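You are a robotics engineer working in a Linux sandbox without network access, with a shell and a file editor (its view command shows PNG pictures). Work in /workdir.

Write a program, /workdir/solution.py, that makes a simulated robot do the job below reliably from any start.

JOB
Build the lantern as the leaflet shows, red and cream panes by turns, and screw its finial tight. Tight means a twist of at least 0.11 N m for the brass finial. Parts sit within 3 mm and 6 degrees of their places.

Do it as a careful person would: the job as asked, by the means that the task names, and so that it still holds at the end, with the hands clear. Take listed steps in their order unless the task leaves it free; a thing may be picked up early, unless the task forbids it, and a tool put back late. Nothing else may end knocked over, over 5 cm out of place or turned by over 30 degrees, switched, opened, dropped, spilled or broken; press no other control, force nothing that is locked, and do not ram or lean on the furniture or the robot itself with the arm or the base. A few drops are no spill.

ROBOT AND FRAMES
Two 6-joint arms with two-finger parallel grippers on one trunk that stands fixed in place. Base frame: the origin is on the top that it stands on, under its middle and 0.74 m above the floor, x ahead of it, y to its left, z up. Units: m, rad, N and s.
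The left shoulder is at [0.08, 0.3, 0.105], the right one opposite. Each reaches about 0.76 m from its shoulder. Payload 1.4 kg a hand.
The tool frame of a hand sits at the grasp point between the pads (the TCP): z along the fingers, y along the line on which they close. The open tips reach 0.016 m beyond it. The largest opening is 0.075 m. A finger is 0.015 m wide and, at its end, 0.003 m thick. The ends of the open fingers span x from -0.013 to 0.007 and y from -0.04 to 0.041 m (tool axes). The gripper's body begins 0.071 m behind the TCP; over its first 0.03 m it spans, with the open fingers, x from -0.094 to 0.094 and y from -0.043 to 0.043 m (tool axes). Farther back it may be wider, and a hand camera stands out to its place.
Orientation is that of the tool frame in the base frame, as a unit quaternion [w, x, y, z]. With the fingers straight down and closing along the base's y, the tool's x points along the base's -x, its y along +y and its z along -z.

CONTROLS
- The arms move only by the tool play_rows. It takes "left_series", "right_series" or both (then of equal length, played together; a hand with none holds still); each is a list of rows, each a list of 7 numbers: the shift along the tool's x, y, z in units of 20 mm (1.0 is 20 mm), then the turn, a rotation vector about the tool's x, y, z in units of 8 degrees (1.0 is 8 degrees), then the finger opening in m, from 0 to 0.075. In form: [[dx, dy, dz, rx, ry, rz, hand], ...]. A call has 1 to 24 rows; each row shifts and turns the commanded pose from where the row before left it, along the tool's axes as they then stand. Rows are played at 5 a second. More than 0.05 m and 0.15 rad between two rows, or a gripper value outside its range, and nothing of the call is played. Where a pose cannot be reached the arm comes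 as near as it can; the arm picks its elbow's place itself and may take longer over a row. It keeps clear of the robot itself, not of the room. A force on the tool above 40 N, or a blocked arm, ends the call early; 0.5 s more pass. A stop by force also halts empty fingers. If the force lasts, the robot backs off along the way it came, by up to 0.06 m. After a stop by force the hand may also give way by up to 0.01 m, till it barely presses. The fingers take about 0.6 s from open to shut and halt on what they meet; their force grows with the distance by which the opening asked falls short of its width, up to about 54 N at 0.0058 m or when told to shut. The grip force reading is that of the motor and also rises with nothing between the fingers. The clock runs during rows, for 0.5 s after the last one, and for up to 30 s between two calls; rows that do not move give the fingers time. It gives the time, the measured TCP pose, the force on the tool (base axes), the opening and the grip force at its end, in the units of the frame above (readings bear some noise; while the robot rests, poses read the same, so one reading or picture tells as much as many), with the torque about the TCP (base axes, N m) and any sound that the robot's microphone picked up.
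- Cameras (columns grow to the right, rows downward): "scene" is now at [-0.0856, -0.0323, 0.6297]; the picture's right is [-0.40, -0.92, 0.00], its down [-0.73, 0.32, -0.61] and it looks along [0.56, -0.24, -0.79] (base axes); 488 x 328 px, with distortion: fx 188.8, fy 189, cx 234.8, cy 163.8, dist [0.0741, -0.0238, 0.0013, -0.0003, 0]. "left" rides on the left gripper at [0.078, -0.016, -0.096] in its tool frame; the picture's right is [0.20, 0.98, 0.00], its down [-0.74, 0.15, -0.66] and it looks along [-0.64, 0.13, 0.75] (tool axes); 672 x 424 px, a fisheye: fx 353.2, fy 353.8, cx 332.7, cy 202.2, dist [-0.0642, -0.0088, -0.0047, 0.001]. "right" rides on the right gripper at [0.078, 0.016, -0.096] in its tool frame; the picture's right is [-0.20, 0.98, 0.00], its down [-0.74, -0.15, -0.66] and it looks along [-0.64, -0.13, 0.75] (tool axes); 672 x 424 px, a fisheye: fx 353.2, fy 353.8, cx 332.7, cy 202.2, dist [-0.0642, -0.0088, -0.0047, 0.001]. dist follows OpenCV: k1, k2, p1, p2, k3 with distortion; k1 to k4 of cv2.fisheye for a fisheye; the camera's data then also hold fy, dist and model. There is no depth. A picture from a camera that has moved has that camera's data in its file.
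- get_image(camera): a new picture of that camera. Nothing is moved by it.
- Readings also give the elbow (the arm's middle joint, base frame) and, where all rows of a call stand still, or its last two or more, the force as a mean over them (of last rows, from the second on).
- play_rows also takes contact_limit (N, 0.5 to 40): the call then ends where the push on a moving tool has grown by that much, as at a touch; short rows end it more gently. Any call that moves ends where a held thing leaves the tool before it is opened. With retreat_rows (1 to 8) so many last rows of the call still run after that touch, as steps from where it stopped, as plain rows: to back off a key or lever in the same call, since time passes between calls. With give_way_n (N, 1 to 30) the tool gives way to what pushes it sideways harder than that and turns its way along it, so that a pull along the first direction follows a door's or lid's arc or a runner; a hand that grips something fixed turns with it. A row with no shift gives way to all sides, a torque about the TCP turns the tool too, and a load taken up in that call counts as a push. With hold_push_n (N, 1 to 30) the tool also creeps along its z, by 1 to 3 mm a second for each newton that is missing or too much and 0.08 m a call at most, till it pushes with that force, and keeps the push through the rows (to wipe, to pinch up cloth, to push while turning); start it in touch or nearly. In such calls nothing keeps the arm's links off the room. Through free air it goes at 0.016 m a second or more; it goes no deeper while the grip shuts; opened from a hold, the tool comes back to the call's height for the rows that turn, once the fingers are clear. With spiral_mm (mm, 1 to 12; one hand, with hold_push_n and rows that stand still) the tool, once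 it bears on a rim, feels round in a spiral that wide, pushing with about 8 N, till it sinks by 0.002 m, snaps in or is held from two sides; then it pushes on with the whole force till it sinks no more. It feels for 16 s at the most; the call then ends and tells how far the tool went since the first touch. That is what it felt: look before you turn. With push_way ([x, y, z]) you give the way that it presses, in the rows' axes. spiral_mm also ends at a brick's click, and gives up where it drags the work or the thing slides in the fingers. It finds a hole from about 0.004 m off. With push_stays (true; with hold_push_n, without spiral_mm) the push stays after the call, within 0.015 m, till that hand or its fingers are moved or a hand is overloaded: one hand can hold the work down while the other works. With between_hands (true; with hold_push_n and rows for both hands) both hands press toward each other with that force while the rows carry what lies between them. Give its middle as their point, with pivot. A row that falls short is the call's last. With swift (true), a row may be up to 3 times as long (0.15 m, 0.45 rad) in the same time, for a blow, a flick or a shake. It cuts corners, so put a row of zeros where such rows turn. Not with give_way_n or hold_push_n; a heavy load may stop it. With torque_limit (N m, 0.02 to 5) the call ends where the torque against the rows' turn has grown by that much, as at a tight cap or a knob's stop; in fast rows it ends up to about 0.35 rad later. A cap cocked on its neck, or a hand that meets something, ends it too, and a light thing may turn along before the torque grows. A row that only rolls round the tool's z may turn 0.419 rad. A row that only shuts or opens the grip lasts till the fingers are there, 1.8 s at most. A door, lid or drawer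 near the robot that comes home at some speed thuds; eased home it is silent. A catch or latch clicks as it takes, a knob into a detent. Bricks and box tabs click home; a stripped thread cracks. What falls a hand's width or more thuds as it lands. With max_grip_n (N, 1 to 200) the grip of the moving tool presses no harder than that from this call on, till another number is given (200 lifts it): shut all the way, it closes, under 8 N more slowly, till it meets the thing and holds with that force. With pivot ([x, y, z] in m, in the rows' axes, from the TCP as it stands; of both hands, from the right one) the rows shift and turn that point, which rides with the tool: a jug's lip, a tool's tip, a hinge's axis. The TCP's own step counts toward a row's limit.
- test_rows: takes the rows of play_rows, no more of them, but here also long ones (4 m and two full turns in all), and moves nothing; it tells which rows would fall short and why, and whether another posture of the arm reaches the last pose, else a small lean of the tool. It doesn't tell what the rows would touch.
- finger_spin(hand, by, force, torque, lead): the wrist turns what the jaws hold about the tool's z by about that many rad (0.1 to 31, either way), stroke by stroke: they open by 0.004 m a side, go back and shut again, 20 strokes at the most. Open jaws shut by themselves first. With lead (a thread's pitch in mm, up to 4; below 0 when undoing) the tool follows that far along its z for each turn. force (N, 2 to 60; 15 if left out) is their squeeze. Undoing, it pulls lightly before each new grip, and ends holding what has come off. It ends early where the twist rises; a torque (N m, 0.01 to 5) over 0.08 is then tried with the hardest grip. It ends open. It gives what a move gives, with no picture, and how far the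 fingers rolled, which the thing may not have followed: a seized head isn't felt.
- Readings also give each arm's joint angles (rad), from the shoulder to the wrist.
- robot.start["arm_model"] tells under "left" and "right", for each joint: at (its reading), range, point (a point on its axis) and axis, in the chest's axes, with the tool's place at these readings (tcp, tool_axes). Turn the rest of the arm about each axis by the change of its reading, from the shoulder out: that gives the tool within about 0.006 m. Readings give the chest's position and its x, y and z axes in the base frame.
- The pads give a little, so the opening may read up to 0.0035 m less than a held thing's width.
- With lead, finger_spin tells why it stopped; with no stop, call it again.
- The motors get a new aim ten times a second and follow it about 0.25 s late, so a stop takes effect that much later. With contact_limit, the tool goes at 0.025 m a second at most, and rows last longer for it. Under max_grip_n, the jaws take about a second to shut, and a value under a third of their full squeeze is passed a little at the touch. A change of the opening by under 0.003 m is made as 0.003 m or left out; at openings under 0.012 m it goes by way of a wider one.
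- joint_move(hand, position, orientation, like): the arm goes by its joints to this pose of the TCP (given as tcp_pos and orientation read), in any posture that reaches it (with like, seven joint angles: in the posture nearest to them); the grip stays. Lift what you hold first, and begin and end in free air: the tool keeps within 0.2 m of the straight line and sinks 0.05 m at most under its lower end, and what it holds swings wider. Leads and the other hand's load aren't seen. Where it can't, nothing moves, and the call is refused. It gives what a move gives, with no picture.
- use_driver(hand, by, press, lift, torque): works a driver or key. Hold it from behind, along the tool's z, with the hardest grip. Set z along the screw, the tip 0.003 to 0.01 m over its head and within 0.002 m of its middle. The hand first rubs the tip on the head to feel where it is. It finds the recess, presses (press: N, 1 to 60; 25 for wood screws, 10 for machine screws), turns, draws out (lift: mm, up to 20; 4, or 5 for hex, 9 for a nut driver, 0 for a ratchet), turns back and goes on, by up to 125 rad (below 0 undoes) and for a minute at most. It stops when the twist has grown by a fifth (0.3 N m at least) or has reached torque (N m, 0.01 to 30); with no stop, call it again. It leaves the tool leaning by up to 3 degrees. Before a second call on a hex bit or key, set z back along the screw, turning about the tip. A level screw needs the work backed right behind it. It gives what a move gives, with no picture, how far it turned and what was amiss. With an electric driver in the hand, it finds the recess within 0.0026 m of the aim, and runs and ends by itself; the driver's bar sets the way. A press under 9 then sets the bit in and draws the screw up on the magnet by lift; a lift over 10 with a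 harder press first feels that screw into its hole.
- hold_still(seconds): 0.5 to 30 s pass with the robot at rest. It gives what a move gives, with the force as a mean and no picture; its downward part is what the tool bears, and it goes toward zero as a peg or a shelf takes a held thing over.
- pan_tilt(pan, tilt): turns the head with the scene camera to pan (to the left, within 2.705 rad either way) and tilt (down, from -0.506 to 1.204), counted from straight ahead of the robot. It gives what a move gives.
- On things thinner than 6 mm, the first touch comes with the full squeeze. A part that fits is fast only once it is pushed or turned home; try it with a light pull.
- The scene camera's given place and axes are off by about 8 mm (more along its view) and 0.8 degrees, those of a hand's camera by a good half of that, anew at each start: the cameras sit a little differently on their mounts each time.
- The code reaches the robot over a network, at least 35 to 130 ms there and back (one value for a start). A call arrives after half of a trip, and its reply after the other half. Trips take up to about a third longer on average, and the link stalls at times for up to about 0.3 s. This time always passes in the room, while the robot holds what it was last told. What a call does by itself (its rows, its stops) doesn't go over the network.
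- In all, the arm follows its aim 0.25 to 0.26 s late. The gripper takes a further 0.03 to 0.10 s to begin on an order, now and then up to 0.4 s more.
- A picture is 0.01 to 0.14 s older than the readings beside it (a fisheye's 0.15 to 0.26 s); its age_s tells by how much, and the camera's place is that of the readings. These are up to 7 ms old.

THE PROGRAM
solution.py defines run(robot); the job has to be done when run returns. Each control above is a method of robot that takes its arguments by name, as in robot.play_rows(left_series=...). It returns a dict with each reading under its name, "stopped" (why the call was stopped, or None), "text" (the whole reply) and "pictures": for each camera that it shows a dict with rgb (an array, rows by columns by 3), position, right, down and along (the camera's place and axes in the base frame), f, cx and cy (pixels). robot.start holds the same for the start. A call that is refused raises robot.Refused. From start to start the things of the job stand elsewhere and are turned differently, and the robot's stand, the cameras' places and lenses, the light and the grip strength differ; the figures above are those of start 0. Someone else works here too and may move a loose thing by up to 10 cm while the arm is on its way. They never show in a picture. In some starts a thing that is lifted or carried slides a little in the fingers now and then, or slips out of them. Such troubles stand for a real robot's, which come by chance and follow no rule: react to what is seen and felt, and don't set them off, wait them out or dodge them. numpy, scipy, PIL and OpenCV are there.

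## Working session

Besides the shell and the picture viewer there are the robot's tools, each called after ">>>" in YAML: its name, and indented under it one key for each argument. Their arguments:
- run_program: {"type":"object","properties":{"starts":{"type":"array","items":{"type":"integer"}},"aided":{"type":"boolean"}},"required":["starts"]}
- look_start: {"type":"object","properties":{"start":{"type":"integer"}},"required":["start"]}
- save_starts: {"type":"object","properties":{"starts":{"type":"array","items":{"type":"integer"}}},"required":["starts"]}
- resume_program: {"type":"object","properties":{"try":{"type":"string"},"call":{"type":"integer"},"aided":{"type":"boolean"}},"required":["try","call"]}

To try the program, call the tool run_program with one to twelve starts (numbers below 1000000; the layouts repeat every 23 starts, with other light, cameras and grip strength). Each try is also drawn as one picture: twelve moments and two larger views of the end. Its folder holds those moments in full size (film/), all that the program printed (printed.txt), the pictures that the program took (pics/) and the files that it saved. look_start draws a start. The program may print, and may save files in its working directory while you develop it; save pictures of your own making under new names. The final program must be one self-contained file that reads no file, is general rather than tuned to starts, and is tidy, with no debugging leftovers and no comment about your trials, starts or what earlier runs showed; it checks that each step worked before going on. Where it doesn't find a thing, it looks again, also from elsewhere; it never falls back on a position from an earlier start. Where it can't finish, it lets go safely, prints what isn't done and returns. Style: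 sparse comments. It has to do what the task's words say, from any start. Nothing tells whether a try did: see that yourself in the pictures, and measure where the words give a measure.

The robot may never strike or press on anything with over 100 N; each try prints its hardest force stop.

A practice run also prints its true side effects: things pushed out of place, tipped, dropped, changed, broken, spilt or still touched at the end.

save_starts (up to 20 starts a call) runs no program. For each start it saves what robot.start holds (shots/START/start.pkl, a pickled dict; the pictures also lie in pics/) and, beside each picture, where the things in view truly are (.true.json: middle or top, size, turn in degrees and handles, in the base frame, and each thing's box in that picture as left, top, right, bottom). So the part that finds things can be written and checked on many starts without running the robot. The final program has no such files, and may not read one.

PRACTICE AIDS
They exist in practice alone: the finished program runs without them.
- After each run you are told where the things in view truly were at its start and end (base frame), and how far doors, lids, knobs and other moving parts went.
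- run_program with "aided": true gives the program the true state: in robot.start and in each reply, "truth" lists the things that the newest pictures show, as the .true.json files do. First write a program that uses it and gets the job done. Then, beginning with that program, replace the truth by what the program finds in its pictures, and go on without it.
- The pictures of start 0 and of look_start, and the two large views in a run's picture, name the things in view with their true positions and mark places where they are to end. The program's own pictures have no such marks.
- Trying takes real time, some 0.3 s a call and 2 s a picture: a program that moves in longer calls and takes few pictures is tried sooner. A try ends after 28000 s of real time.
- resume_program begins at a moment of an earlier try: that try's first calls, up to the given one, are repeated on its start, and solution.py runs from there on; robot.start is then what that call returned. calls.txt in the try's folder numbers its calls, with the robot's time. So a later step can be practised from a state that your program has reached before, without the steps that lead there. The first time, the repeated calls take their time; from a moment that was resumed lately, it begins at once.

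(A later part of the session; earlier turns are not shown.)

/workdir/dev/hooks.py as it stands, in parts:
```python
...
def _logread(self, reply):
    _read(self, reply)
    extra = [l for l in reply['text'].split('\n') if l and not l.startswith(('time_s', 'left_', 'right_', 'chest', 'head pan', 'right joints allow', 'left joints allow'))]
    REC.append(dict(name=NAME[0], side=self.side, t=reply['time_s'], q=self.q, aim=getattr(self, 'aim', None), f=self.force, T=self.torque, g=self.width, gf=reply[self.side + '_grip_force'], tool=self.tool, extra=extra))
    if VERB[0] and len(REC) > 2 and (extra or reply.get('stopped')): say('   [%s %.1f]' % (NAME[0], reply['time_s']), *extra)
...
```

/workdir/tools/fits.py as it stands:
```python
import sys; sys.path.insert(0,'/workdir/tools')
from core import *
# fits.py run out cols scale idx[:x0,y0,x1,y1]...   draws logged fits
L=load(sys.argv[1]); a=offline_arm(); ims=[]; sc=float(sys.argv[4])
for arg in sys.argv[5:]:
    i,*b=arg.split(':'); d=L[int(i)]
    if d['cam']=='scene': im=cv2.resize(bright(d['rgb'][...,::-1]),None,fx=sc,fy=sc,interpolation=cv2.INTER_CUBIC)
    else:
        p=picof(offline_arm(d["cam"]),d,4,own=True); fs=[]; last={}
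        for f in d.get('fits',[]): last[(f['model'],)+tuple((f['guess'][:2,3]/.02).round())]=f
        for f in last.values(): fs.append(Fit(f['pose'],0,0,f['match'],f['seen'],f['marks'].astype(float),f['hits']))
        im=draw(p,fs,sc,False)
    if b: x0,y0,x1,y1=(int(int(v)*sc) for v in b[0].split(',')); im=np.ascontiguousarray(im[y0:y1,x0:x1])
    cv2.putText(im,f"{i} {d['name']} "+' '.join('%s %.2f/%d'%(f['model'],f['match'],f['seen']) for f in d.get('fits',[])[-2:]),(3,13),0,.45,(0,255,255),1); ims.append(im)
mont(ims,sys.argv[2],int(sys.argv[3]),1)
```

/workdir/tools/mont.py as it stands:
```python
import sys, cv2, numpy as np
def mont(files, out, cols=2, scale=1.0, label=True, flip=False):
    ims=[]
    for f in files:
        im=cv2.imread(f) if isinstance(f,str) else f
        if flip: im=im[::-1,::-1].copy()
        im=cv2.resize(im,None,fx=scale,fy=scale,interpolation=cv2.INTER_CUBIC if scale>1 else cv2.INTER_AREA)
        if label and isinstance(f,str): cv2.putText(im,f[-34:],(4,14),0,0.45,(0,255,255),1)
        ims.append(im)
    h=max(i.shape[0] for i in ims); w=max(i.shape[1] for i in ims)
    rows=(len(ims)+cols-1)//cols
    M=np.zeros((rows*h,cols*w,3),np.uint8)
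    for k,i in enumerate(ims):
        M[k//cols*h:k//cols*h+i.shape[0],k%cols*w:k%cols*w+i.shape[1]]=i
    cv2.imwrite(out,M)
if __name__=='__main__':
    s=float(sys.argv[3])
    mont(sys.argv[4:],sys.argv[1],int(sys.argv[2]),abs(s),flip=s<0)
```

View /workdir/runs/041_start17/film.png

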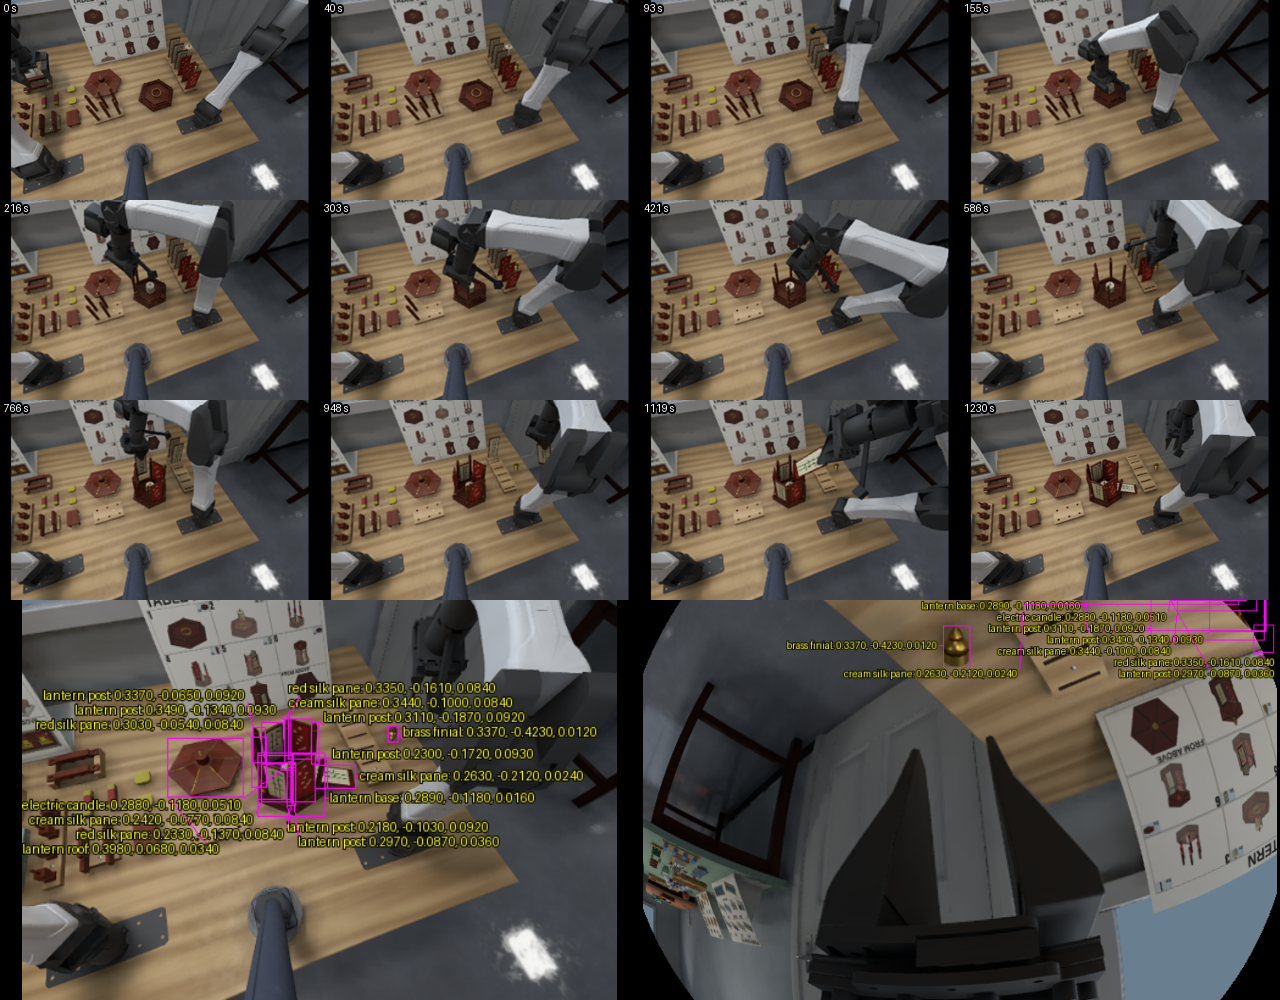

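```bash
cd /workdir && sed -i "s/'left joints allow'))/'left joints allow', 'stops so far: ')) or 'stopped' in l/" dev/hooks.py; ls -la --time-style=full-iso runs/041_start2 runs/041_start17 | awk '{print $7,$9}' | cut -c1-8,19- | sort | head -70 | tr '\n' ' '; echo; grep -v "stops so far" runs/041_start17/trace.txt | sed -n 60,215p | cut -c1-170
```

```text
          00:00:00 calls.txt 00:00:00 calls.txt 00:00:00 film.png 00:00:00 film.png 07:38:08 solution.py 07:38:09 .. 07:38:09 .. 07:38:09 solution.py 07:39:14 state_c42.pkl 07:39:17 state_c42.pkl 07:40:04 state_c81.pkl 07:40:19 state_c87.pkl 07:40:41 state_c105.pkl 07:40:58 state_c110.pkl 07:41:27 state_c137.pkl 07:41:46 state_c141.pkl 07:42:10 state_c168.pkl 07:42:30 state_c177.pkl 07:43:00 state_c199.pkl 07:43:22 state_c209.pkl 07:44:02 state_c241.pkl 07:44:15 state_c242.pkl 07:45:04 state_c279.pkl 07:45:23 state_c283.pkl 07:46:14 state_c321.pkl 07:46:50 state_c332.pkl 07:48:02 state_c378.pkl 07:49:24 state_c412.pkl 07:50:23 state_c464.pkl 07:50:57 state_c455.pkl 07:52:10 state_c524.pkl 07:52:26 state_c504.pkl 07:53:51 state_c568.pkl 07:55:31 state_c611.pkl 07:58:50 state_c688.pkl 08:00:08 state_c713.pkl 08:01:02 state_c739.pkl 08:01:37 state_c761.pkl 08:02:16 state_c785.pkl 08:02:52 state_c797.pkl 08:04:25 state_c824.pkl 08:05:43 state_c848.pkl 08:06:18 log.pkl 08:06:18 pics 08:06:18 printed.txt 08:06:18 rec.pkl 08:06:18 trace.txt 08:06:44 . 08:06:44 film 08:11:00 state_c1129.pkl 08:13:55 state_c1220.pkl 08:15:16 state_c1233.pkl 08:16:36 state_c1270.pkl 08:17:06 state_c1289.pkl 08:23:23 state_c1351.pkl 08:51:49 state_c1594.pkl 08:52:02 log.pkl 08:52:02 pics 08:52:02 printed.txt 08:52:02 rec.pkl 08:52:02 trace.txt 08:52:50 . 08:52:50 film 
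  lantern 45 [-0.3 -0.1 -0.5 -0.   0.1 -0.1] 0.86/243 true-est [ 1.8 -6.4  0.5]
  held 45 slid 1.2 [ 0.  0. -0.  0.  0.  0.] 0.75/105 kept true-est [-0.2  0.4 -0.2] tilt 1/0.4
  lower [ 0.  -0.9 16.1] -> [-0.   1.4  6. ] True F -2.0 t266 c200
  lower [0.2 1.5 0.2] -> [ 0.5  1.6 -0.4] False F 2.9 t271 c204
  lantern 46 [ 0.9 -0.5  0.  -0.4  0.   0.1] 0.73/330 true-est [ 0.8 -6.7  0.4]
  DONE  true-est [-0.2 -0.1 -0.5] tilt 1/0.4
TAKE post [251.6  79.6] tilt 18 h 0.133 t277 c209
  see 47 [ 1.3 -0.4  0.   0.6 -0.5 -0. ] 0.85/94 true-est [-0.2  1.3 -0.5] tilt 0/0.8
  see 48 [-3.2 -0.8  0.4 -0.4  0.5 -0. ] 0.80/113 true-est [ 2.4  1.5 -0.9] tilt 0/0.2
  held 49 slid 1.0 [-0.4  0.4 -0.  -0.2  0.   0.1] 0.57/107 used true-est [ 1.5  0.8 -0.8] tilt 0/0.5
  taken  0.0119 39.8
 PUT t290 c219
  lantern 50 [-2.2  1.  -0.2  0.6  0.7 -0.3] 0.83/425 true-est [ 2.9 -6.1  0.7]
  held 50 slid 0.6 [0. 0. 0. 0. 0. 0.] 0.50/107 kept true-est [-0.   0.8 -0.9] tilt 1/0.4
  lantern 51 [ 0.  -0.3  0.4 -0.  -0.1  0.1] 0.82/432 true-est [ 2.7 -5.9  0.3]
  held 51 slid 3.7 [-3.2 -0.2  4.8  0.2  1.5 -0.2] 0.53/104 used true-est [-2.2 -1.4  2.8] tilt 1/2.4
  lower [-0.3 -1.1 15.1] -> [-0.2  0.6  5.2] True F 0.3 t305 c234
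  lower [-0.2  0.3  0.1] -> [-0.3  0.2 -3.6] True F 0.8 t310 c237
  lantern 52 [ 0.5  0.  -0.7  0.1 -0.6  0.4] 0.76/527 true-est [ 2.4 -6.1  1. ]
  DONE  true-est [-0.6  0.3 -0.4] tilt 0/0.4
TAKE post [205.3 125.3] tilt 22 h 0.133 t316 c242
  see 53 [-0.2  0.8  0.4  0.3 -0.   0. ] 0.85/81 true-est [-0.6 -0.5 -1.3] tilt 0/0.3
  see 54 [-0.6 -1.4  0.2 -0.2  0.2 -0. ] 0.77/112 true-est [-0.3  0.6 -1.5] tilt 0/0.2
  held 55 slid 0.8 [-0.6  0.2 -0.3  0.  -0.1 -0. ] 0.78/96 used true-est [ 0.   0.7 -0.8] tilt 0/0.3
  taken  0.0119 40.9
 PUT t332 c255
  lantern 56 [-0.  -0.1  1.5 -0.6 -0.2 -0.5] 0.83/478 true-est [ 2.6 -6.2 -0.5]
  held 56 slid 0.6 [-0.  0. -0.  0.  0.  0.] 0.80/96 kept true-est [-1.3  0.4  1. ] tilt 0/0.3
  lantern 57 [-0.8 -0.  -0.3 -0.   0.1  0.1] 0.80/473 true-est [ 3.2 -5.7 -0.2]
  held 57 slid 0.5 [-0.  0. -0.  0.  0.  0.] 0.73/97 kept true-est [-1.4 -0.3  0.8] tilt 0/0.1
  lower [ 0.5 -1.  16.1] -> [-0.1 -0.1  5.6] True F -0.7 t352 c274
  lower [-1.2 -0.4  0.8] -> [-1.1 -1.3 -0.6] False F 3.6 t358 c278
  lantern 58 [ 0.2  0.1 -0.3  0.4 -0.1  0.2] 0.83/495 true-est [ 3.  -5.8  0.1]
  DONE  true-est [-0.5  0.6  0.2] tilt 0/0.2
TAKE post [251.3 125.6] tilt 26 h 0.133 t364 c283
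  see 59 [-0.2 -0.9  0.6  0.3 -0.1  0. ] 0.82/74 true-est [-1.   0.5 -0.7] tilt 0/0.3
  see 60 [ 0.4 -0.3 -0.6  0.2 -0.  -0. ] 0.77/95 true-est [-1.3  1.  -0.1] tilt 0/0.5
  held 61 slid 1.7 [-1.2  0.3  0.3  0.1 -0.2 -0. ] 0.85/79 used true-est [-1.4  0.4 -1.1] tilt 0/0.9
  taken  0.0119 40.8
 PUT t379 c293
  lantern 62 [-0.9 -1.1 -0.5 -0.1  0.2 -0.1] 0.73/603 true-est [ 3.  -4.4  0.6]
  held 62 slid 2.1 [-0.3 -0.1  0.4 -0.1 -0.7  0. ] 0.55/82 used true-est [-2.3 -0.7 -0. ] tilt 1/0.6
  lantern 63 [ 0.6  1.6  0.8  0.1 -0.1  0.2] 0.74/608 true-est [ 3.5 -6.  -0.2]
  held 63 slid 0.7 [-0.  0. -0.  0.  0.  0.] 0.66/83 kept true-est [-2.  -0.8  0. ] tilt 1/0.2
  lower [-0.8 -1.5 15.1] -> [-1.  -0.1 11.4] False F 2.5 t401 c308
  lower [ 0.5 -0.6 15.3] -> [ 0.7  0.8 11.9] False F 3.6 t407 c315
  lower [ 0.2 -4.1 16.2] -> [-0.2 -2.6  6.1] True F -0.6 t414 c324
  lower [-0.3 -3.2  0.6] -> [-0.6 -3.1  0.1] False F 4.9 t418 c327
  lantern 64 [ 0.8 -0.3 -0.6 -0.   0.  -0.3] 0.72/676 true-est [ 2.7 -6.3  0.4]
  DONE  true-est [-0.9  0.1  0.1] tilt 0/0.1
TAKE pane [ 226.2 -327. ] tilt 15 h 0.114 t425 c332
  rack 65 [ 0.3 -0.4  0.8 -0.  -0.2 -0.1] 0.51/360
  rack 66 [-0.5  0.7 -0.3 -0.1  0.1  0. ] 0.49/319
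  taken  0.0041 50.9
 PUT t452 c344
  lantern 68 [ 0.8 -0.1  0.3 -0.  -0.3  0. ] 0.70/572 true-est [ 2.  -6.7  0.1]
  held 68 slid 0.0 [ 0.  0. -0.  0.  0.  0.] patt 0.90 0.90 kept true-est [ 0.9  0.7 -0.2] tilt 1/0.7
  lantern 69 [-3.2 -1.8 -0.1 -0.1  0.2 -0.3] 0.70/525 true-est [ 3.4 -3.3  0.2]
  held 69 slid 0.0 [ 0.  0. -0.  0.  0.  0.] patt 0.00 0.00 kept true-est [-0.9 -2.3 -0.1] tilt 0/0.4
  lower [ 0.7 -0.2 16.6] -> [-0.4  1.  12.9] False F 2.9 t485 c372
  lower [ 1.4 -0.6 15.5] -> [ 0.8  0.3 12.8] False F 2.9 t495 c384
  lower [ 0.6 -1.3 16.7] -> [-0.5 -0.9 13. ] False F 3.2 t504 c394
  lower [ 0.8  1.3 15.6] -> [ 0.4  1.9 12.9] False F 3.4 t510 c402
  lower [ 0.1  0.3 16.3] -> [-0.6  0.9 13.1] False F 2.7 t519 c413
  lantern 70 [ 3.   0.7  0.1 -0.  -0.2  0.3] 0.73/552 true-est [ 1.5 -5.7  0.1]
  held 70 slid 0.0 [ 0.  0. -0.  0.  0.  0.] patt 0.90 0.90 kept true-est [ 1.4  0.1 -0.6] tilt 0/0.2
  lantern 71 [-0.6  0.2 -0.3 -0.   0.1 -0.2] 0.77/526 true-est [ 2.  -5.5  0.4]
  held 71 slid 0.0 [ 0.  0. -0.  0.  0.  0.] patt 0.00 0.00 kept true-est [ 0.7 -0.  -0.1] tilt 0/0.4
  lower [ 1.6 -2.  17.7] -> [ 0.8 -1.6 13.4] False F 3.0 t542 c439
  lower [-0.3 -0.9 15.5] -> [-0.5 -0.4 13.2] False F 3.2 t550 c448
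  lower [ 1.8  0.9 17. ] -> [-0.2  1.7  7.6] True F -0.4 t556 c455
  lower [-0.8  2.1  0.1] -> [-0.1  2.3  0.2] False F 3.8 t560 c458
  lantern 72 [ 0.1  0.  -0.3  0.   0.   0. ] 0.77/572 true-est [ 1.9 -5.6  0.7]
  DONE  true-est [-0.6  0.5 -0.2] tilt 0/0.2
TAKE pane [ 271.  -326.5] tilt 10 h 0.114 t573 c464
  rack 73 [ 0.4 -0.   1.3 -0.2 -0.1  0.1] 0.48/381
  rack 74 [ 0.7 -0.7 -1.6  0.1 -0.   0.2] 0.46/321
  taken  0.0041 51.1
 PUT t598 c478
  lantern 76 [ 1.1  1.1  1.2 -0.  -0.2 -0.1] 0.76/560 true-est [ 1.8 -7.1 -0.6]
  held 76 slid 0.0 [0. 0. 0. 0. 0. 0.] patt 0.86 0.86 kept true-est [-0.7  0.4  0.6] tilt 0/0.3
  lantern 77 [-1.6 -0.6 -0.6 -0.1  0.2  0.3] 0.77/542 true-est [ 2.7 -5.7  0.1]
  held 77 slid 0.0 [0. 0. 0. 0. 0. 0.] patt 0.00 0.00 kept true-est [-1.4 -0.4  0.7] tilt 1/0.5
  lower [-0.2 -1.5 16.6] -> [ 0.  -0.4 12.4] False F 3.0 t623 c499
  lower [-0.6 -0.3 16.1] -> [-0.3  0.2  7.6] True F 0.1 t634 c513
  lower [-0.7  0.2 -0.2] -> [-0.2 -0.6 -0.5] False F 2.8 t639 c518
  lantern 78 [ 0.4  0.5  0.2  0.  -0.1 -0.1] 0.77/582 true-est [ 2.7 -6.3 -0.1]
  DONE  true-est [-0.7 -0.5 -0.1] tilt 0/0.3
TAKE pane [ 317.1 -327.5] tilt 15 h 0.114 t653 c524
  rack 79 [-1.1  0.6  0.9  0.   0.1 -0.6] 0.58/290
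  rack 80 [ 0.2  0.8  0.  -0.1  0.   0.3] 0.55/299
  taken  0.0041 51.2
 PUT t677 c533
  lantern 82 [ 0.9 -0.7  0.1  0.2  0.  -0.3] 0.75/542 true-est [ 1.5 -6.3 -0.2]
  held 82 slid 0.0 [0. 0. 0. 0. 0. 0.] patt 0.87 0.87 kept true-est [-0.5  1.4 -0.7] tilt 1/0.5
  lantern 83 [-1.8  0.  -0.6 -0.1  0.2  0.2] 0.79/516 true-est [ 2.9 -5.2  0.4]
  held 83 slid 0.0 [0. 0. 0. 0. 0. 0.] patt 0.00 0.00 kept true-est [-1.2  1.  -0.4] tilt 0/0.4
  lower [-1.4 -1.1 17.1] -> [-0.   0.6  7.4] True F -0.2 t711 c559
  lower [-0.3  0.4  1. ] -> [-0.9  0.3  0.9] False F 3.2 t715 c562
  lantern 84 [ 0.7  0.4  0.2  0.1 -0.1  0. ] 0.73/553 true-est [ 2.6 -6.   0.2]
  DONE  true-est [0.9 0.3 0.1] tilt 1/0.2
TAKE pane [ 361.2 -326.1] tilt 15 h 0.114 t729 c568
  rack 85 [ 0.6 -1.1 -0.7  0.1 -0.1 -0.1] 0.76/234
  rack 86 [-0.   0.1  0.9 -0.1 -0.  -0. ] 0.70/236
  taken  0.0041 51.1
 PUT t757 c581
  lantern 88 [-0.5  1.1  0.9  0.   0.2  0. ] 0.70/324 true-est [ 3.6 -6.6 -0.7]
  held 88 slid 0.0 [ 0. -0.  0.  0.  0.  0.] patt 0.85 0.87 kept true-est [-1.8  0.  -0.4] tilt 0/0.1
  lantern 89 [-0.  -1.9 -0.9 -0.2 -0.1  0.1] 0.72/341 true-est [ 2.6 -5.1  0.2]
  held 89 slid 0.0 [ 0. -0.  0.  0.  0.  0.] patt 0.00 0.00 kept true-est [-0.6  0.1 -0.8] tilt 0/0.3
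  lower [-0.7 -0.5 15.8] -> [-0.5 -0.3  6.8] True F 0.5 t781 c601
  lower [-0.1  0.1  0.7] -> [-0.7 -0.6  0.6] False F 2.7 t786 c605
  lantern 90 [ 1.   0.5  0.9  0.  -0.2 -0.1] 0.75/392 true-est [ 2.1 -6.1 -0.7]
  DONE  true-est [-1.6 -1.1 -0.2] tilt 1/0.2
TAKE pane [ 406.8 -327.3] tilt 20 h 0.114 t800 c611
  rack 91 [-0.2  2.5 -1.8  0.2  0.   0.5] 0.64/145
  rack 92 [-0.5 -1.6  0.8  0.   0.2 -0.3] 0.57/150
  taken  0.0041 50.6
 PUT t825 c624
  lantern 94 [-1.4  0.5 -0.8  0.1  0.2 -0.1] 0.62/334 true-est [ 3.4 -5.7  0.2]
  held 94 slid 17.5 [10.1  0.6  9.1 -0.4  3.   0.7] patt 0.70 0.77 used true-est [ 7.6  4.8 12.8] tilt 0/3.1
  lantern 95 [ 0.8 -0.7  0.3 -0.1 -0.1 -0.1] 0.65/319 true-est [ 2.5 -5.6 -0.1]
  held 95 slid 0.0 [-0. -0. -0.  0.  0.  0.] patt 0.73 0.75 kept true-est [ 6.9  4.5 13.3] tilt 4/0.3
  steer failed [ 7.8 -9.3 -3.9] [ 35.  -9. 107.  61.  76.   7.] t849 c645
  lantern 96 [-0.9 -1.3  0.2 -0.3  0.1  0.1] 0.48/397 true-est [ 2.4 -4.1 -0.3]
  held 96 slid 0.0 [-0. -0. -0.  0.  0.  0.] patt 0.00 0.00 kept true-est [ 9.4  0.8 12. ] tilt 17/17.8
  steer failed [ -28.   -59.1 -143.4] [ 0. 23. 98. 90. 22.  9.] t860 c659
  lantern 97 [ 1.9  1.2  0.1  0.4  0.1 -0.9] 0.36/332 true-est [ 2.6 -5.2 -0.3]
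  held 97 slid 0.0 [-0. -0. -0.  0.  0.  0.] patt 0.74 0.77 kept true-est [5.3 4.  6.7] tilt 1/0.7
  steer failed [ 2.9 -1.1 -1.1] [ 47.  -9. 105.  62.  91.   7.] t902 c684
  lantern 98 [ 1.9 -1.4 -0.2 -0.2 -0.6 -0.3] 0.32/360 true-est [ 2.6 -5.2 -0.3]
  DONE the base is not where it was true-est [ 7.1  1.9 24. ] tilt 5/0.1
! Lost('the base is not where it was') t907 c688 < work:2292 build_frame:2103 fill:2065 install:2059 put:1987 tap:1960 look:1914 see_host:1821 see_lantern:1809
* regain t907 c688
  locate base  [ 0.8  1.4 -0.5  0.  -0.1  0.2] None true-est [ 0.3 -1.6  0.5] tilt 0/0.0
  locate roof  [-1.2  0.7 -0.3 -0.2 -0.3  0. ] None true-est [1.5 0.  0.7] tilt 0/0.4
  locate finial  [ 0.1 -2.3 -1.8 -0.   0.1  0. ] None true-est [-3.8  0.3  1.2] tilt 90/90.4
 PUT t958 c713
  lantern 110 [ 0.3 -1.5  0.1  0.1 -0.2  0.1] 0.38/346 true-est [ 1.7 -5.7  0.1]
  held 110 slid 12.1 [ 1.4 -0.  11.9  0.2 -0.2 -0.8] patt 0.69 0.73 used true-est [ 2.4  3.2 17.7] tilt 1/0.7
  lantern 111 [-0.8  0.4  0.  -0.   0.4 -0.2] 0.34/345 true-est [ 2.6 -5.6  0. ]
  held 111 slid 0.0 [-0. -0. -0.  0.  0.  0.] patt 0.75 0.75 kept true-est [ 1.9  1.9 17.7] tilt 0/0.4
  lantern 112 [ 0.2  0.3 -0.1  0.  -0.  -0.1] 0.33/372 true-est [ 2.7 -6.   0.1]
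  held 112 slid 0.0 [-0. -0. -0.  0.  0.  0.] patt 0.00 0.00 kept true-est [ 1.8  1.8 17.7] tilt 1/0.1
  lower [ 0.1 -0.9 17.3] -> [-0.7  1.8  5.3] True F -0.9 t992 c731
  lower [-1.8  4.8 -1.3] -> [-1.9  4.9 -4. ] True F -0.5 t995 c733
  lantern 113 [ 2.1 -2.8 -0.8 -0.4 -0.7 -0. ] 0.36/408 true-est [-0.4 -5.   0.9]
  DONE  true-est [-0.1  0.   0.3] tilt 0/0.7
TAKE pane [ 451.2 -326.2] tilt 10 h 0.114 t1008 c739
  rack 114 [ 1.4 -0.3 -0.3  0.1  0.1 -0.3] 0.06/82
  rack 115 [ 0.2 -1.1  2.  -0.2 -0.1 -0. ] 0.61/204
  taken  0.0041 50.8
 PUT t1023 c748
  lantern 117 [-0.5  0.9  0.4 -0.1  0.4 -0. ] 0.33/377 true-est [ 0.4 -5.5  0.6]
  held 117 slid 0.0 [-0. -0.  0.  0.  0.  0.] patt 0.92 0.93 kept true-est [ 0.7  0.5 -2.2] tilt 1/0.8
  lantern 118 [-1.4  0.7  0.2  0.3  0.2  0.2] 0.32/359 true-est [ 0.4 -5.5  0.6]
```

```bash
cd /workdir && grep -v "stops so far" runs/041_start2/trace.txt | sed -n '/TAKE pane/,$p' | grep -v "^  rack" | awk '/steer failed/{s++; if(s>6&&s<28) next} {print}' | cut -c1-150 | sed -n '1,12p;40,200p'
```

```text
TAKE pane [ 242.5 -373.4] tilt 15 h 0.114 t412 c321
  taken  0.0041 55.0
 PUT t438 c334
  lantern 70 [ 0.6  0.7  0.2  0.1 -0.2  0. ] 0.74/584 true-est [-13.   -9.9  -0.3]
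  held 70 slid 0.0 [ 0. -0.  0.  0.  0.  0.] patt 0.89 0.89 kept true-est [-12.3 -10.7  -0.4] tilt 0/0.4
  steer failed [-0.5  0.1  0.2] [ 26.   8.  90.  78. 106.  66.] t464 c353
  lantern 71 [-0.2 -0.6 -0.4 -0.1 -0.1 -0.1] 0.78/519 true-est [-13.   -9.3   0.2]
  held 71 slid 0.0 [ 0. -0.  0.  0.  0.  0.] patt 0.00 0.00 kept true-est [-12.5  -9.2  -0. ] tilt 1/1.1
  lower [ 0.7 -0.1 16.6] -> [ 1.1 -0.4 13.5] False F 2.3 t468 c360
  lower [ 1.4 -1.3 16.8] -> [-0.7 -0.8  7.4] True F 0.2 t475 c368
  lower [-0.6 -0.4 -0.7] -> [-0.4 -0.8  0.1] False F 3.3 t480 c372
  lantern 72 [-0.5 -1.   0.3 -0.1  0.2 -0. ] 0.75/582 true-est [-13.   -8.2  -0.1]
  held 88 slid 0.0 [-0.  0. -0.  0.  0.  0.] patt 0.83 0.84 kept true-est [-14.2  -8.   -0.5] tilt 0/0.5
  steer failed [1.1 0.3 0.5] [ 12.   8.  90.  79.  79. -67.] t674 c486
  lantern 89 [ 0.2 -0.1 -0.2 -0.1 -0.1  0.2] 0.74/339 true-est [-12.7  -7.8  -0.1]
  held 89 slid 0.0 [-0.  0. -0.  0.  0.  0.] patt 0.00 0.00 kept true-est [-13.7  -9.1  -0.2] tilt 1/0.7
  lower [-0.4 -0.3 15. ] -> [-0.6 -0.2  5.7] True F 0.1 t680 c495
  lower [-0.5 -0.1  0.6] -> [-0.4 -0.2  1.1] False F 4.0 t684 c498
  lantern 90 [ 0.3  0.2  0.5  0.  -0.1 -0. ] 0.72/391 true-est [-12.9  -8.1  -0.6]
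  DONE  true-est [-13.1  -8.8  -0.7] tilt 0/0.1
TAKE pane [ 423.2 -373.7] tilt 20 h 0.114 t697 c504
  taken  0.0041 55.2
 PUT t717 c516
  lantern 94 [-0.8  1.7 -1.3  0.2  0.2  0.2] 0.69/346 true-est [-11.7  -9.4   0.7]
  held 94 slid 6.7 [ 4.2  0.2  1.8  0.1  1.3 -0.7] patt 0.71 0.74 used true-est [-7.8 -6.3  4.6] tilt 0/1.3
  lantern 95 [ 1.4  0.1  0.9  0.  -0.3 -0.1] 0.71/332 true-est [-13.  -10.   -0.2]
  held 95 slid 0.0 [-0. -0.  0.  0.  0.  0.] patt 0.74 0.75 kept true-est [-8.3 -7.1  3.4] tilt 1/0.2
  steer failed [ 2.9 -0.9  0.7] [ 25.  -8. 107.  65.  89.  14.] t741 c537
  lantern 96 [-0.4 -1.7 -0.1 -0.4  0.2 -0. ] 0.57/344 true-est [-13.2  -8.3  -0.1]
  held 96 slid 0.0 [-0. -0.  0.  0.  0.  0.] patt 0.00 0.00 kept true-est [-8.2 -7.4  4. ] tilt 8/8.1
  steer failed [-0.   0.7 -0.2] [ 20.  -8. 107.  66.  85.  14.] t753 c553
  lower [-0.4 -0.9 16.7] -> [-0.6  0.3 12.2] False F 2.9 t756 c557
  steer failed [ 1.2 -0.1 -0.1] [ 31.  -9. 107.  65.  96.  13.] t771 c572
  lower [ 1.2 -0.1 16.6] -> [ 0.8  2.5 10.4] False F 4.5 t776 c578
  steer failed [ 1.1 -0.4 -0.5] [ 31.  -9. 107.  65.  95.  13.] t788 c593
  lower [ 1.2 -0.7 17. ] -> [ 0.9  2.3 10.5] False F 4.0 t793 c600
  lower [ 1.7 -0.6 17.1] -> [ 1.3  2.3 10.7] False F 2.5 t810 c620
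  lantern 97 [ 0.4  1.1  0.2  0.4 -0.1 -0.2] 0.65/340 true-est [-13.2  -9.4  -0.3]
  held 97 slid 0.0 [-0. -0.  0.  0.  0.  0.] patt 0.72 0.73 kept true-est [-8.8 -6.6  2.9] tilt 2/0.6
  lantern 98 [-0.  -0.7 -0.3 -0.3  0.1 -0.1] 0.60/344 true-est [-13.4  -8.8  -0.1]
  held 98 slid 0.0 [-0. -0.  0.  0.  0.  0.] patt 0.00 0.00 kept true-est [-8.6 -7.4  3.9] tilt 8/7.5
  lower [ 0.7  0.5 17.6] -> [ 0.7  2.3 12.7] False F 2.7 t856 c675
  lower [ 0.  -1.  16.8] -> [-1.2  2.3 10. ] False F 3.3 t879 c699
  lower [ 0.5 -0.6 16. ] -> [-0.5  1.7 10.1] False F 2.4 t895 c719
  lower [ 0.9 -1.  16.4] -> [-0.1  1.3 10.2] False F 2.4 t913 c741
  lower [ 0.4 -0.9 15.8] -> [-0.2  1.2 10.3] False F 2.4 t930 c762
  lantern 99 [-0.4  0.  -0.1  0.   0.2  0. ] 0.67/335 true-est [-13.1  -8.7   0.1]
  held 99 slid 0.0 [-0. -0.  0.  0.  0.  0.] patt 0.73 0.75 kept true-est [-8.2 -6.5  3.9] tilt 1/0.4
  lantern 100 [ 0.7  0.7 -0.2  0.2 -0.2 -0.2] 0.67/291 true-est [-13.5  -9.5   0.2]
  held 100 slid 0.0 [-0. -0.  0.  0.  0.  0.] patt 0.00 0.00 kept true-est [-8.9 -7.2  4. ] tilt 1/0.1
  lower [ 1.  -1.7 17.2] -> [-0.2  1.3 10.3] False F 2.9 t965 c805
  lower [-0.  -1.9 17.1] -> [-1.2  1.4 10. ] False F 4.7 t984 c829
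  lower [ 0.2  0.6 17.9] -> [-0.1  3.1  9.6] False F 3.1 t992 c838
  lower [ 0.4 -1.6 15.8] -> [-0.4  1.2 10.1] False F 3.7 t1008 c858
  lower [-0.9 -1.4 16.4] -> [-1.1  1.1 10.1] False F 3.9 t1022 c875
  lantern 101 [ 0.7  0.5  0.8 -0.  -0.   0.1] 0.67/333 true-est [-12.9 -10.2  -0.5]
  held 101 slid 0.0 [-0. -0.  0.  0.  0.  0.] patt 0.72 0.74 kept true-est [-8.5 -7.6  3.4] tilt 1/0.4
  lantern 102 [ 0.4 -1.2 -0.3 -0.1 -0.1 -0.2] 0.65/331 true-est [-13.7  -9.2  -0.2]
  held 102 slid 0.0 [-0. -0.  0.  0.  0.  0.] patt 0.00 0.00 kept true-est [-9.8 -7.9  3.9] tilt 5/4.2
  lantern 103 [-0.5  1.1  0.1  0.1  0.2  0.2] 0.68/333 true-est [-12.9 -10.1  -0.3]
  held 103 slid 0.0 [-0. -0.  0.  0.  0.  0.] patt 0.72 0.75 kept true-est [-9.2 -7.3  3.2] tilt 1/0.4
  lantern 104 [ 0.3 -1.  -0.3 -0.  -0.1 -0.3] 0.68/317 true-est [-13.4  -9.2   0. ]
  held 104 slid 0.0 [-0. -0.  0.  0.  0.  0.] patt 0.00 0.00 kept true-est [-9.4 -7.5  3.3] tilt 2/1.9
  lower [ 1.4 -1.2 17.7] -> [ 0.7  1.4 10.9] False F 2.5 t1087 c952
  lower [ 1.5 -1.8 17. ] -> [ 0.6  0.8 10.5] False F 2.3 t1104 c972
  lantern 105 [0.3 0.8 0.5 0.1 0.  0.2] 0.66/338 true-est [-13.5 -10.   -0.5]
  held 105 slid 0.0 [-0. -0.  0.  0.  0.  0.] patt 0.74 0.76 kept true-est [-9.3 -8.1  3.4] tilt 1/0.6
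  lantern 106 [ 0.9 -0.9 -0.1 -0.1 -0.1 -0.2] 0.65/313 true-est [-14.5  -9.5  -0.4]
  held 106 slid 0.0 [-0. -0.  0.  0.  0.  0.] patt 0.00 0.00 kept true-est [-10.   -7.9   3.4] tilt 3/2.9
  lantern 107 [-1.3  0.3 -0.3  0.   0.2  0.2] 0.67/340 true-est [-13.3  -8.4  -0.1]
  held 107 slid 0.0 [-0. -0.  0.  0.  0.  0.] patt 0.73 0.75 kept true-est [-9.  -7.7  3.2] tilt 1/0.4
  lantern 108 [ 0.2 -0.7  0.  -0.1 -0.  -0.2] 0.65/334 true-est [-13.7  -8.8  -0.2]
  held 108 slid 0.0 [-0. -0.  0.  0.  0.  0.] patt 0.00 0.00 kept true-est [-10.1  -7.    3.1] tilt 4/3.1
  steer failed [ 0.3 -0.9 -0.2] [ 27.  -8. 106.  65.  92.  14.] t1178 c1059
  lower [ 1.2 -3.1 16.7] -> [ 1.2 -0.2 11.7] False F 2.6 t1183 c1065
  steer failed [ 0.1 -0.7 -1.4] [ 32.  -8. 106.  65.  96.  14.] t1197 c1080
  lower [ 0.6 -3.3 17.9] -> [-0.8 -0.3 10.7] False F 3.5 t1201 c1085
  lower [-1.1  1.2 15. ] -> [-1.3  2.7 10.6] False F 2.9 t1208 c1094
  lower [-0.3 -2.8 17.3] -> [-1.4  0.1 10.1] False F 2.7 t1221 c1110
  lower [ 0.   0.6 17.9] -> [-0.4  2.9  7.8] True F 0.1 t1227 c1116
  lower [-0.2  2.9  2.7] -> [-0.7  4.4 -3.2] True F 2.4 t1234 c1123
  lantern 109 [ 1.2  0.1  0.1  0.  -0.1 -0. ] 0.58/383 true-est [-13.8  -8.2  -0.3]
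  DONE  true-est [-14.6  -8.2  -0.3] tilt 0/0.2
TAKE pane [ 468.4 -371.6] tilt 20 h 0.086 t1248 c1129
  taken  0.0041 54.9
 PUT t1276 c1141
  held 113 slid 0.0 [-0. -0.  0.  0.  0.  0.] patt 0.83 0.84 kept true-est [-16.1  -9.7   0.7] tilt 1/0.8
  held 114 slid 0.0 [-0. -0.  0.  0.  0.  0.] patt 0.83 0.85 kept true-est [-15.8  -8.9   1. ] tilt 0/0.3
  lower [ 0.9 -0.1 15.9] -> [ 0.6 -0.3 13.9] False F 2.7 t1287 c1153
  lower [ 0.2 -0.2 15.8] -> [-1.5  0.3  6.4] True F 0.4 t1295 c1162
  lower [-1.3  0.1 -0.2] -> [-0.9  0.1 -0.4] False F 4.8 t1299 c1165
  DONE  true-est [-16.4 -10.1  -1.9] tilt 3/2.4
TAKE pane [ 424.1 -372.6] tilt 15 h 0.114 t1312 c1171
  taken  0.0041 54.9
 PUT t1331 c1180
  lantern 119 [-0.7 -0.7 -0.4 -0.2  0.2  0.1] 0.66/349 true-est [-13.4  -7.4   0.1]
  held 119 slid 0.0 [ 0.  0. -0.  0.  0.  0.] patt 0.88 0.88 kept true-est [-14.   -7.3  -2. ] tilt 1/0.2
  steer failed [-0.4 -0.5 -0.8] [ 12. -15. 112.  78. 104.  52.] t1351 c1198
  lantern 120 [-0.3  0.1  0.6 -0.   0.  -0.1] 0.60/318 true-est [-13.1  -7.4  -0.5]
  held 120 slid 0.0 [ 0.  0. -0.  0.  0.  0.] patt 0.00 0.00 kept true-est [-14.4  -7.9  -1.4] tilt 1/0.6
  lower [ 1.  -0.9 16.7] -> [-0.3  0.5  7.8] True F -0.7 t1360 c1211
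  lower [-0.5  1.2  1.1] -> [-0.7  1.2  1.4] False F 3.8 t1364 c1214
  lantern 121 [-0.2  0.8  0.2  0.1  0.1  0.1] 0.62/378 true-est [-12.7  -8.1  -0.7]
  DONE  true-est [-13.7  -6.3  -0.9] tilt 1/0.2
* straighten_panes t1378 c1220
  lantern 122 [-0.5  0.1 -0.3  0.2 -0.1 -0.1] 0.47/358 true-est [-12.2  -7.9  -0.4]
  lantern 123 [ 0.9 -0.4 -0.8 -0.3 -0.   0. ] 0.64/411 true-est [-13.1  -7.9   0.4]
  lantern 124 [-1.  -0.2  0.3 -0.1  0.1 -0.3] 0.55/358 true-est [-12.2  -7.4   0.1]
  lantern 125 [ 0.9  0.3  0.2  0.2 -0.2  0.5] 0.57/402 true-est [-12.9  -7.9  -0.1]
  lantern 126 [-0.3 -0.6 -0.2 -0.1  0.2 -0.2] 0.60/357 true-est [-12.9  -7.3   0.2]
  lantern 127 [ 0.7  1.2 -0.1  0.3 -0.2  0.1] 0.58/379 true-est [-13.2  -8.6   0.3]
! slants 123 [-0.25  0.    0.25  0.25  0.25  1.25] true [0, 0, 0, 0, 0, 1]
  lantern 128 [-0.1  0.8  0.6 -0.  -0.   0. ] 0.42/318 true-est [-12.8  -9.3  -0.4]
TAKE roof [408.4  35.8] tilt 26 h 0.056 t1446 c1235
  see 129 [ 0.2  2.4  0.7  0.3 -0.2 -0.1] 0.82/208 true-est [ -8.7 -10.8  -0.7] tilt 0/0.4
  see 130 [-0.6 -0.   0.4  0.  -0.1  0.1] 0.76/196 true-est [ -8.1 -10.5  -1. ] tilt 0/0.5
  held 131 slid 0.8 [ 0.3  0.3  0.7 -0.1  0.1  0. ] 0.68/204 used true-est [-9.6 -9.8 -1.2] tilt 0/0.4
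  taken  0.0289 55.2
 PUT t1461 c1244
  held 132 slid 0.2 [-0. -0.  0.  0.  0.  0.] 0.70/204 kept true-est [-12.4  -9.5   0.1] tilt 0/0.1
  held 133 slid 0.2 [-0. -0.  0.  0.  0.  0.] 0.68/203 kept true-est [-12.2  -9.4  -0.8] tilt 1/0.6
  lower [ 0.2  0.7 15.4] -> [-0.  -1.7  5.7] True F -2.5 t1476 c1258
  lower [ 0.  -1.   0.4] -> [ 0.2 -5.5  0.9] False F 2.6 t1483 c1265
  lantern 134 [ 0.8 -1.  -0.  -0.1 -0.1 -0.2] 0.80/194 true-est [-13.8  -8.7  -0.4]
  DONE  true-est [-13.2  -8.5  -0.4] tilt 0/0.2
* steady_roof t1489 c1270
* fetch t1493 c1289
TAKE finial [ 412.8 -483.8] tilt 90 h 0.014 t1493 c1289
  see 141 [-2.6 -1.7 -3.   0.9  0.3  0. ] 0.88/76 true-est [-18.4  -8.6  -2.3] tilt 90/89.3
  see 142 [ 0.   0.4 -1.2 -0.   0.6 -0. ] 0.80/75 true-est [-17.2  -8.9  -2. ] tilt 90/89.9
  held 143 slid 0.9 [ 0.3  0.4 -0.6 -0.   0.3  0.1] 0.81/62 used true-est [-16.2  -9.2  -2.4] tilt 90/90.4
  taken  0.0237 25.6
  held 144 slid 0.1 [-0. -0. -0.  0.  0.  0.] 0.85/62 kept true-est [-17.4  -7.1  -2.2] tilt 91/90.1
TAKE finial [ 361.7 -469.6] tilt 52 h 0.017 t1576 c1308
  see 145 [ 0.3 -2.  -0.3  0.4 -0.4  0. ] 0.68/72 true-est [-16.3  -8.4  -2.1] tilt 90/89.9
  see 146 [-0.4  0.4  0.  -0.2 -0.5 -0. ] 0.76/72 true-est [-16.7  -8.2  -2.7] tilt 90/89.4
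  held 147 slid 2.1 [-0.9  0.1  1.2  0.  -1.8  0.1] 0.66/50 used true-est [-16.8  -8.8  -2.2] tilt 91/87.4
  taken  0.0237 26.4
 PUT t1589 c1318
  roof 148 [-0.5  0.1  0.7  0.9  0.2 -0.1] 0.71/167
  held 148 slid 1.2 [-0.  0. -0.  0.  0.  0.] 0.66/53 kept true-est [-13.1  -9.4  -1.4] tilt 4/0.2
  roof 149 [-0.5 -0.1  0.4  0.9  0.2 -0.1] 0.65/177
  held 149 slid 1.4 [-0.  0. -0.  0.  0.  0.] 0.73/52 kept true-est [-13.2  -8.7  -0.6] tilt 4/0.7
  lower [0.2 2.  7.9] -> [ -0.8 -14.9   2.6] False F 2.6 t1610 c1338
  lower [-0.1  3.2  7.7] -> [-0.6 -3.5  1. ] True F 2.1 t1617 c1346
  roof 150 [ 2.3 -0.2  1.4  0.9  0.4  1. ] 0.81/85
  DONE  true-est [-13.3  -9.   -0.8] tilt 1/0.9
* screw_finial t1624 c1351
  roof 151 [ 2.2 -0.4  0.7  0.9  0.2  1. ] 0.76/177
  gap 6.4 0.73/60 [([0.305, -0.219, 0.239], -140.0, 1), ([0.305, -0.218, 0.188], -101.0, 1)] t1630 c1354
  roof 152 [ 0.2 -0.1  0.5  0.7  0.1  0.6] 0.76/179
  gap 5.3 0.78/64 [([0.302, -0.219, 0.237], -139.0, 1), ([0.302, -0.218, 0.188], -102.0, 1)] t1704 c1389
  roof 153 [-0.3  0.2  0.7  0.6 -0.   0.6] 0.74/176
  gap 4.3 0.83/64 [([0.302, -0.219, 0.236], -138.0, 1), ([0.301, -0.218, 0.188], -102.0, 1)] t1783 c1423
  roof 154 [-0.5  0.5  0.3  0.6  0.1  0.6] 0.77/175
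  gap 3.2 0.70/64 [([0.301, -0.218, 0.235], -140.0, 1), ([0.301, -0.218, 0.188], -102.0, 1)] t1859 c1462
  roof 155 [-1.3  0.3  0.1  0.4  0.1  0.4] 0.75/176
  gap 2.2 0.69/64 [([0.301, -0.219, 0.234], -138.0, 0), ([0.3, -0.218, 0.188], -102.0, 0)] t1929 c1494
  roof 156 [-0.8 -0.8  0.3  0.5  0.1  0.5] 0.74/175
  gap 1.2 0.64/64 [([0.302, -0.219, 0.233], -138.0, 0), ([0.302, -0.218, 0.188], -102.0, 0)] t1998 c1528
  roof 157 [-2.2  0.3 -0.2  0.3  0.2  0.3] 0.76/176
  gap 0.2 0.63/62 [([0.3, -0.219, 0.232], -139.0, 0), ([0.3, -0.219, 0.187], -102.0, 0)] t2096 c1570
   [screw_finial 2110.2] stopped in row 6 (right hand): the torque grew by the amount asked; the commanded pose is now the measured one
  stroke (54, -42, 0.5) True t2113 c1582
  roof 158 [-3.3 -0.3 -0.   0.4  0.3 -0.4] 0.78/172
  gap 0.6 0.55/64 [([0.299, -0.219, 0.232], -142.0, 0), ([0.299, -0.219, 0.188], -103.0, 0)] t2114 c1584
   [screw_finial 2122.2] stopped in row 7 (right hand): the torque grew by the amount asked; the commanded pose is now the measured one
  stroke (54, -42, 0.5) True t2125 c1593
* stand_down t2128 c1594
base [0.301, -0.217] 78.0 | po3 [1 0 0] 0 | pa5 [ 0 -2  0] 0 | po4 [0 0 0] 0 | pa4 [ 0 -1  0] 0 | pa3 [1 0 0] 0 | po2 [0 1 0] 0 | pa0 [0 1 0] 0 | po1 
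```

```bash
cd /workdir && cat tools/patt.py | head -40; cat tools/logm.py; python3 tools/fits.py 041.17 /workdir/view/a.png 2 1 93 94 87 88
```

```text
import sys; sys.path.insert(0,'/workdir/tools')
from st import *
def near_blind(pic):
    v=copy.copy(pic); v.blind=np.zeros_like(pic.blind)
    c=finger_corners(pic.width,1)
    for pair in zip(c,c[1:]): cv2.fillConvexPoly(v.blind,cv2.convexHull(np.rint(pic.project(apply(pic.tool,np.vstack(pair)))).astype(np.int32)),1)
    v.blind=cv2.dilate(v.blind,np.ones((5,5),np.uint8)); return v
def tone(pic):
    r,g,b=np.moveaxis(np.log(pic.soft+4),-1,0); return np.dstack([r-g,g*0.35]).astype(np.float32)
class Pattern:
    def __init__(s,pic,t):
        pic=near_blind(pic); eye=apply(inv(t),pic.pose[:3,3]); sx,sy=np.sign(eye[:2])
        pts=np.array([(sx*PANE[0]/2,sy*y,z) for y in np.arange(-.02,.0261,.002) for z in np.arange(.016,.131,.002)]+[(sx*x,sy*.026,z) for x in(.0017,.001,0) for z in np.arange(.016,.131,.002)])
        uv=pic.project(apply(t,pts)); ok=pic.usable(uv); s.points=pts[ok]; s.tone=pic.sample(uv[ok],tone(pic))
    def scores(s,pic,img,poses):
        t=inv(pic.pose)@poses; uv=pic.pixels(np.einsum('kij,nj->kni',t[:,:3,:3],s.points)+t[:,None,:3,3])
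        w=pic.usable(uv)[...,None].astype(np.float32); n=w.sum(1,keepdims=True)+1e-6
        a,b=pic.sample(uv,img),s.tone[None]
        a=(a-(a*w).sum(1,keepdims=True)/n)*w; b=(b-(b*w).sum(1,keepdims=True)/n)*w
        return ((a*b).sum(1)/np.sqrt((a*a).sum(1)*(b*b).sum(1)+1e-9)).mean(1)*(n[:,0,0]>.4*len(s.points))
    def search(s,pic,in_hand,dev,count=300):
        pic=near_blind(pic); img=tone(pic); rng=np.random.default_rng(0); kept=np.zeros((1,6))
        for noise in(1.2,.6,.3,.15,.08,.04):
            tries=np.vstack([kept,kept[np.arange(count)%len(kept)]+noise*rng.normal(size=(count,6))])
            moves=np.tile(np.eye(4),(len(tries),1,1)); moves[:,:3,3]=(tries*dev)[:,:3]; moves[:,:3,:3]=Rotation.from_rotvec((tries*dev)[:,3:]).as_matrix()
            sc=s.scores(pic,img,pic.tool@moves@in_hand); o=np.argsort(.003*(tries**2).sum(1)-sc); kept=tries[o[:20]]
        return sc[o[0]],kept[0]*dev,moves[o[0]]@in_hand
U=np.r_[[MM]*3,[DEG]*3]
if __name__=='__main__':
  import time
  for run in sys.argv[1:]:
    L=load(run)
    for i,d in enumerate(L):
        if d['name']=='put pane' and d.get('g',1)<.006 and L[i-1]['name']=='take pane':
            a=picof(offline_arm(),L[i-1],4,own=True); b=picof(offline_arm(),d,4,own=True)
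            t=L[i-1]['fits'][-1]['pose']; ih=inv(b.tool)@[f for f in d['fits'] if f['model'] in('RED','CREAM')][0]['guess']
            P=Pattern(a,t); t0=time.time()
            s0,m0,_=P.search(b,ih,np.r_[.3*MM,.4*MM,.3*MM,.3*DEG,.1*DEG,.5*DEG],100); s1,m1,n=P.search(b,ih,np.r_[4*MM,.4*MM,5*MM,.3*DEG,5*DEG,.5*DEG])
            print(run,i,len(P.points),'%.2f %.2f'%(s0,s1),(m1/U).round(1),'foot',(gap(ih,n)/U).round(1)[1:4],'%.1fs'%(time.time()-t0))
import sys,pickle,glob,cv2,numpy as np
sys.path.insert(0,'/workdir/tools')
from mont import mont
# logm.py run[.start] out cols scale idx[:x0,y0,x1,y1]...
def rundir(run):
    r,*s=str(run).split('.')
    return sorted(glob.glob(f'/workdir/runs/{int(r):03d}_*'+('start'+s[0] if s else '')))[0]
def load(run): return pickle.load(open(rundir(run)+'/log.pkl','rb'))
def bright(im): return (np.clip(im/255*1.3,0,1)**0.75*255).astype(np.uint8)
if __name__=='__main__':
    L=load(sys.argv[1]); ims=[]
    idx=sys.argv[5:] or [str(i) for i in range(len(L))]
    for a in idx:
        i,*b=a.split(':'); d=L[int(i)]
        im=bright(d['rgb'][...,::-1])
        if d['cam']!='scene': im=im[::-1,::-1]
        if b: x0,y0,x1,y1=map(int,b[0].split(',')); im=im[y0:y1,x0:x1]
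        im=cv2.resize(im,None,fx=float(sys.argv[4]),fy=float(sys.argv[4]),interpolation=cv2.INTER_CUBIC if float(sys.argv[4])>1 else cv2.INTER_AREA)
        cv2.putText(im,f"{i} {d['name']}",(4,14),0,0.5,(0,255,255),1); ims.append(im)
    mont(ims,sys.argv[2],int(sys.argv[3]),1)
```

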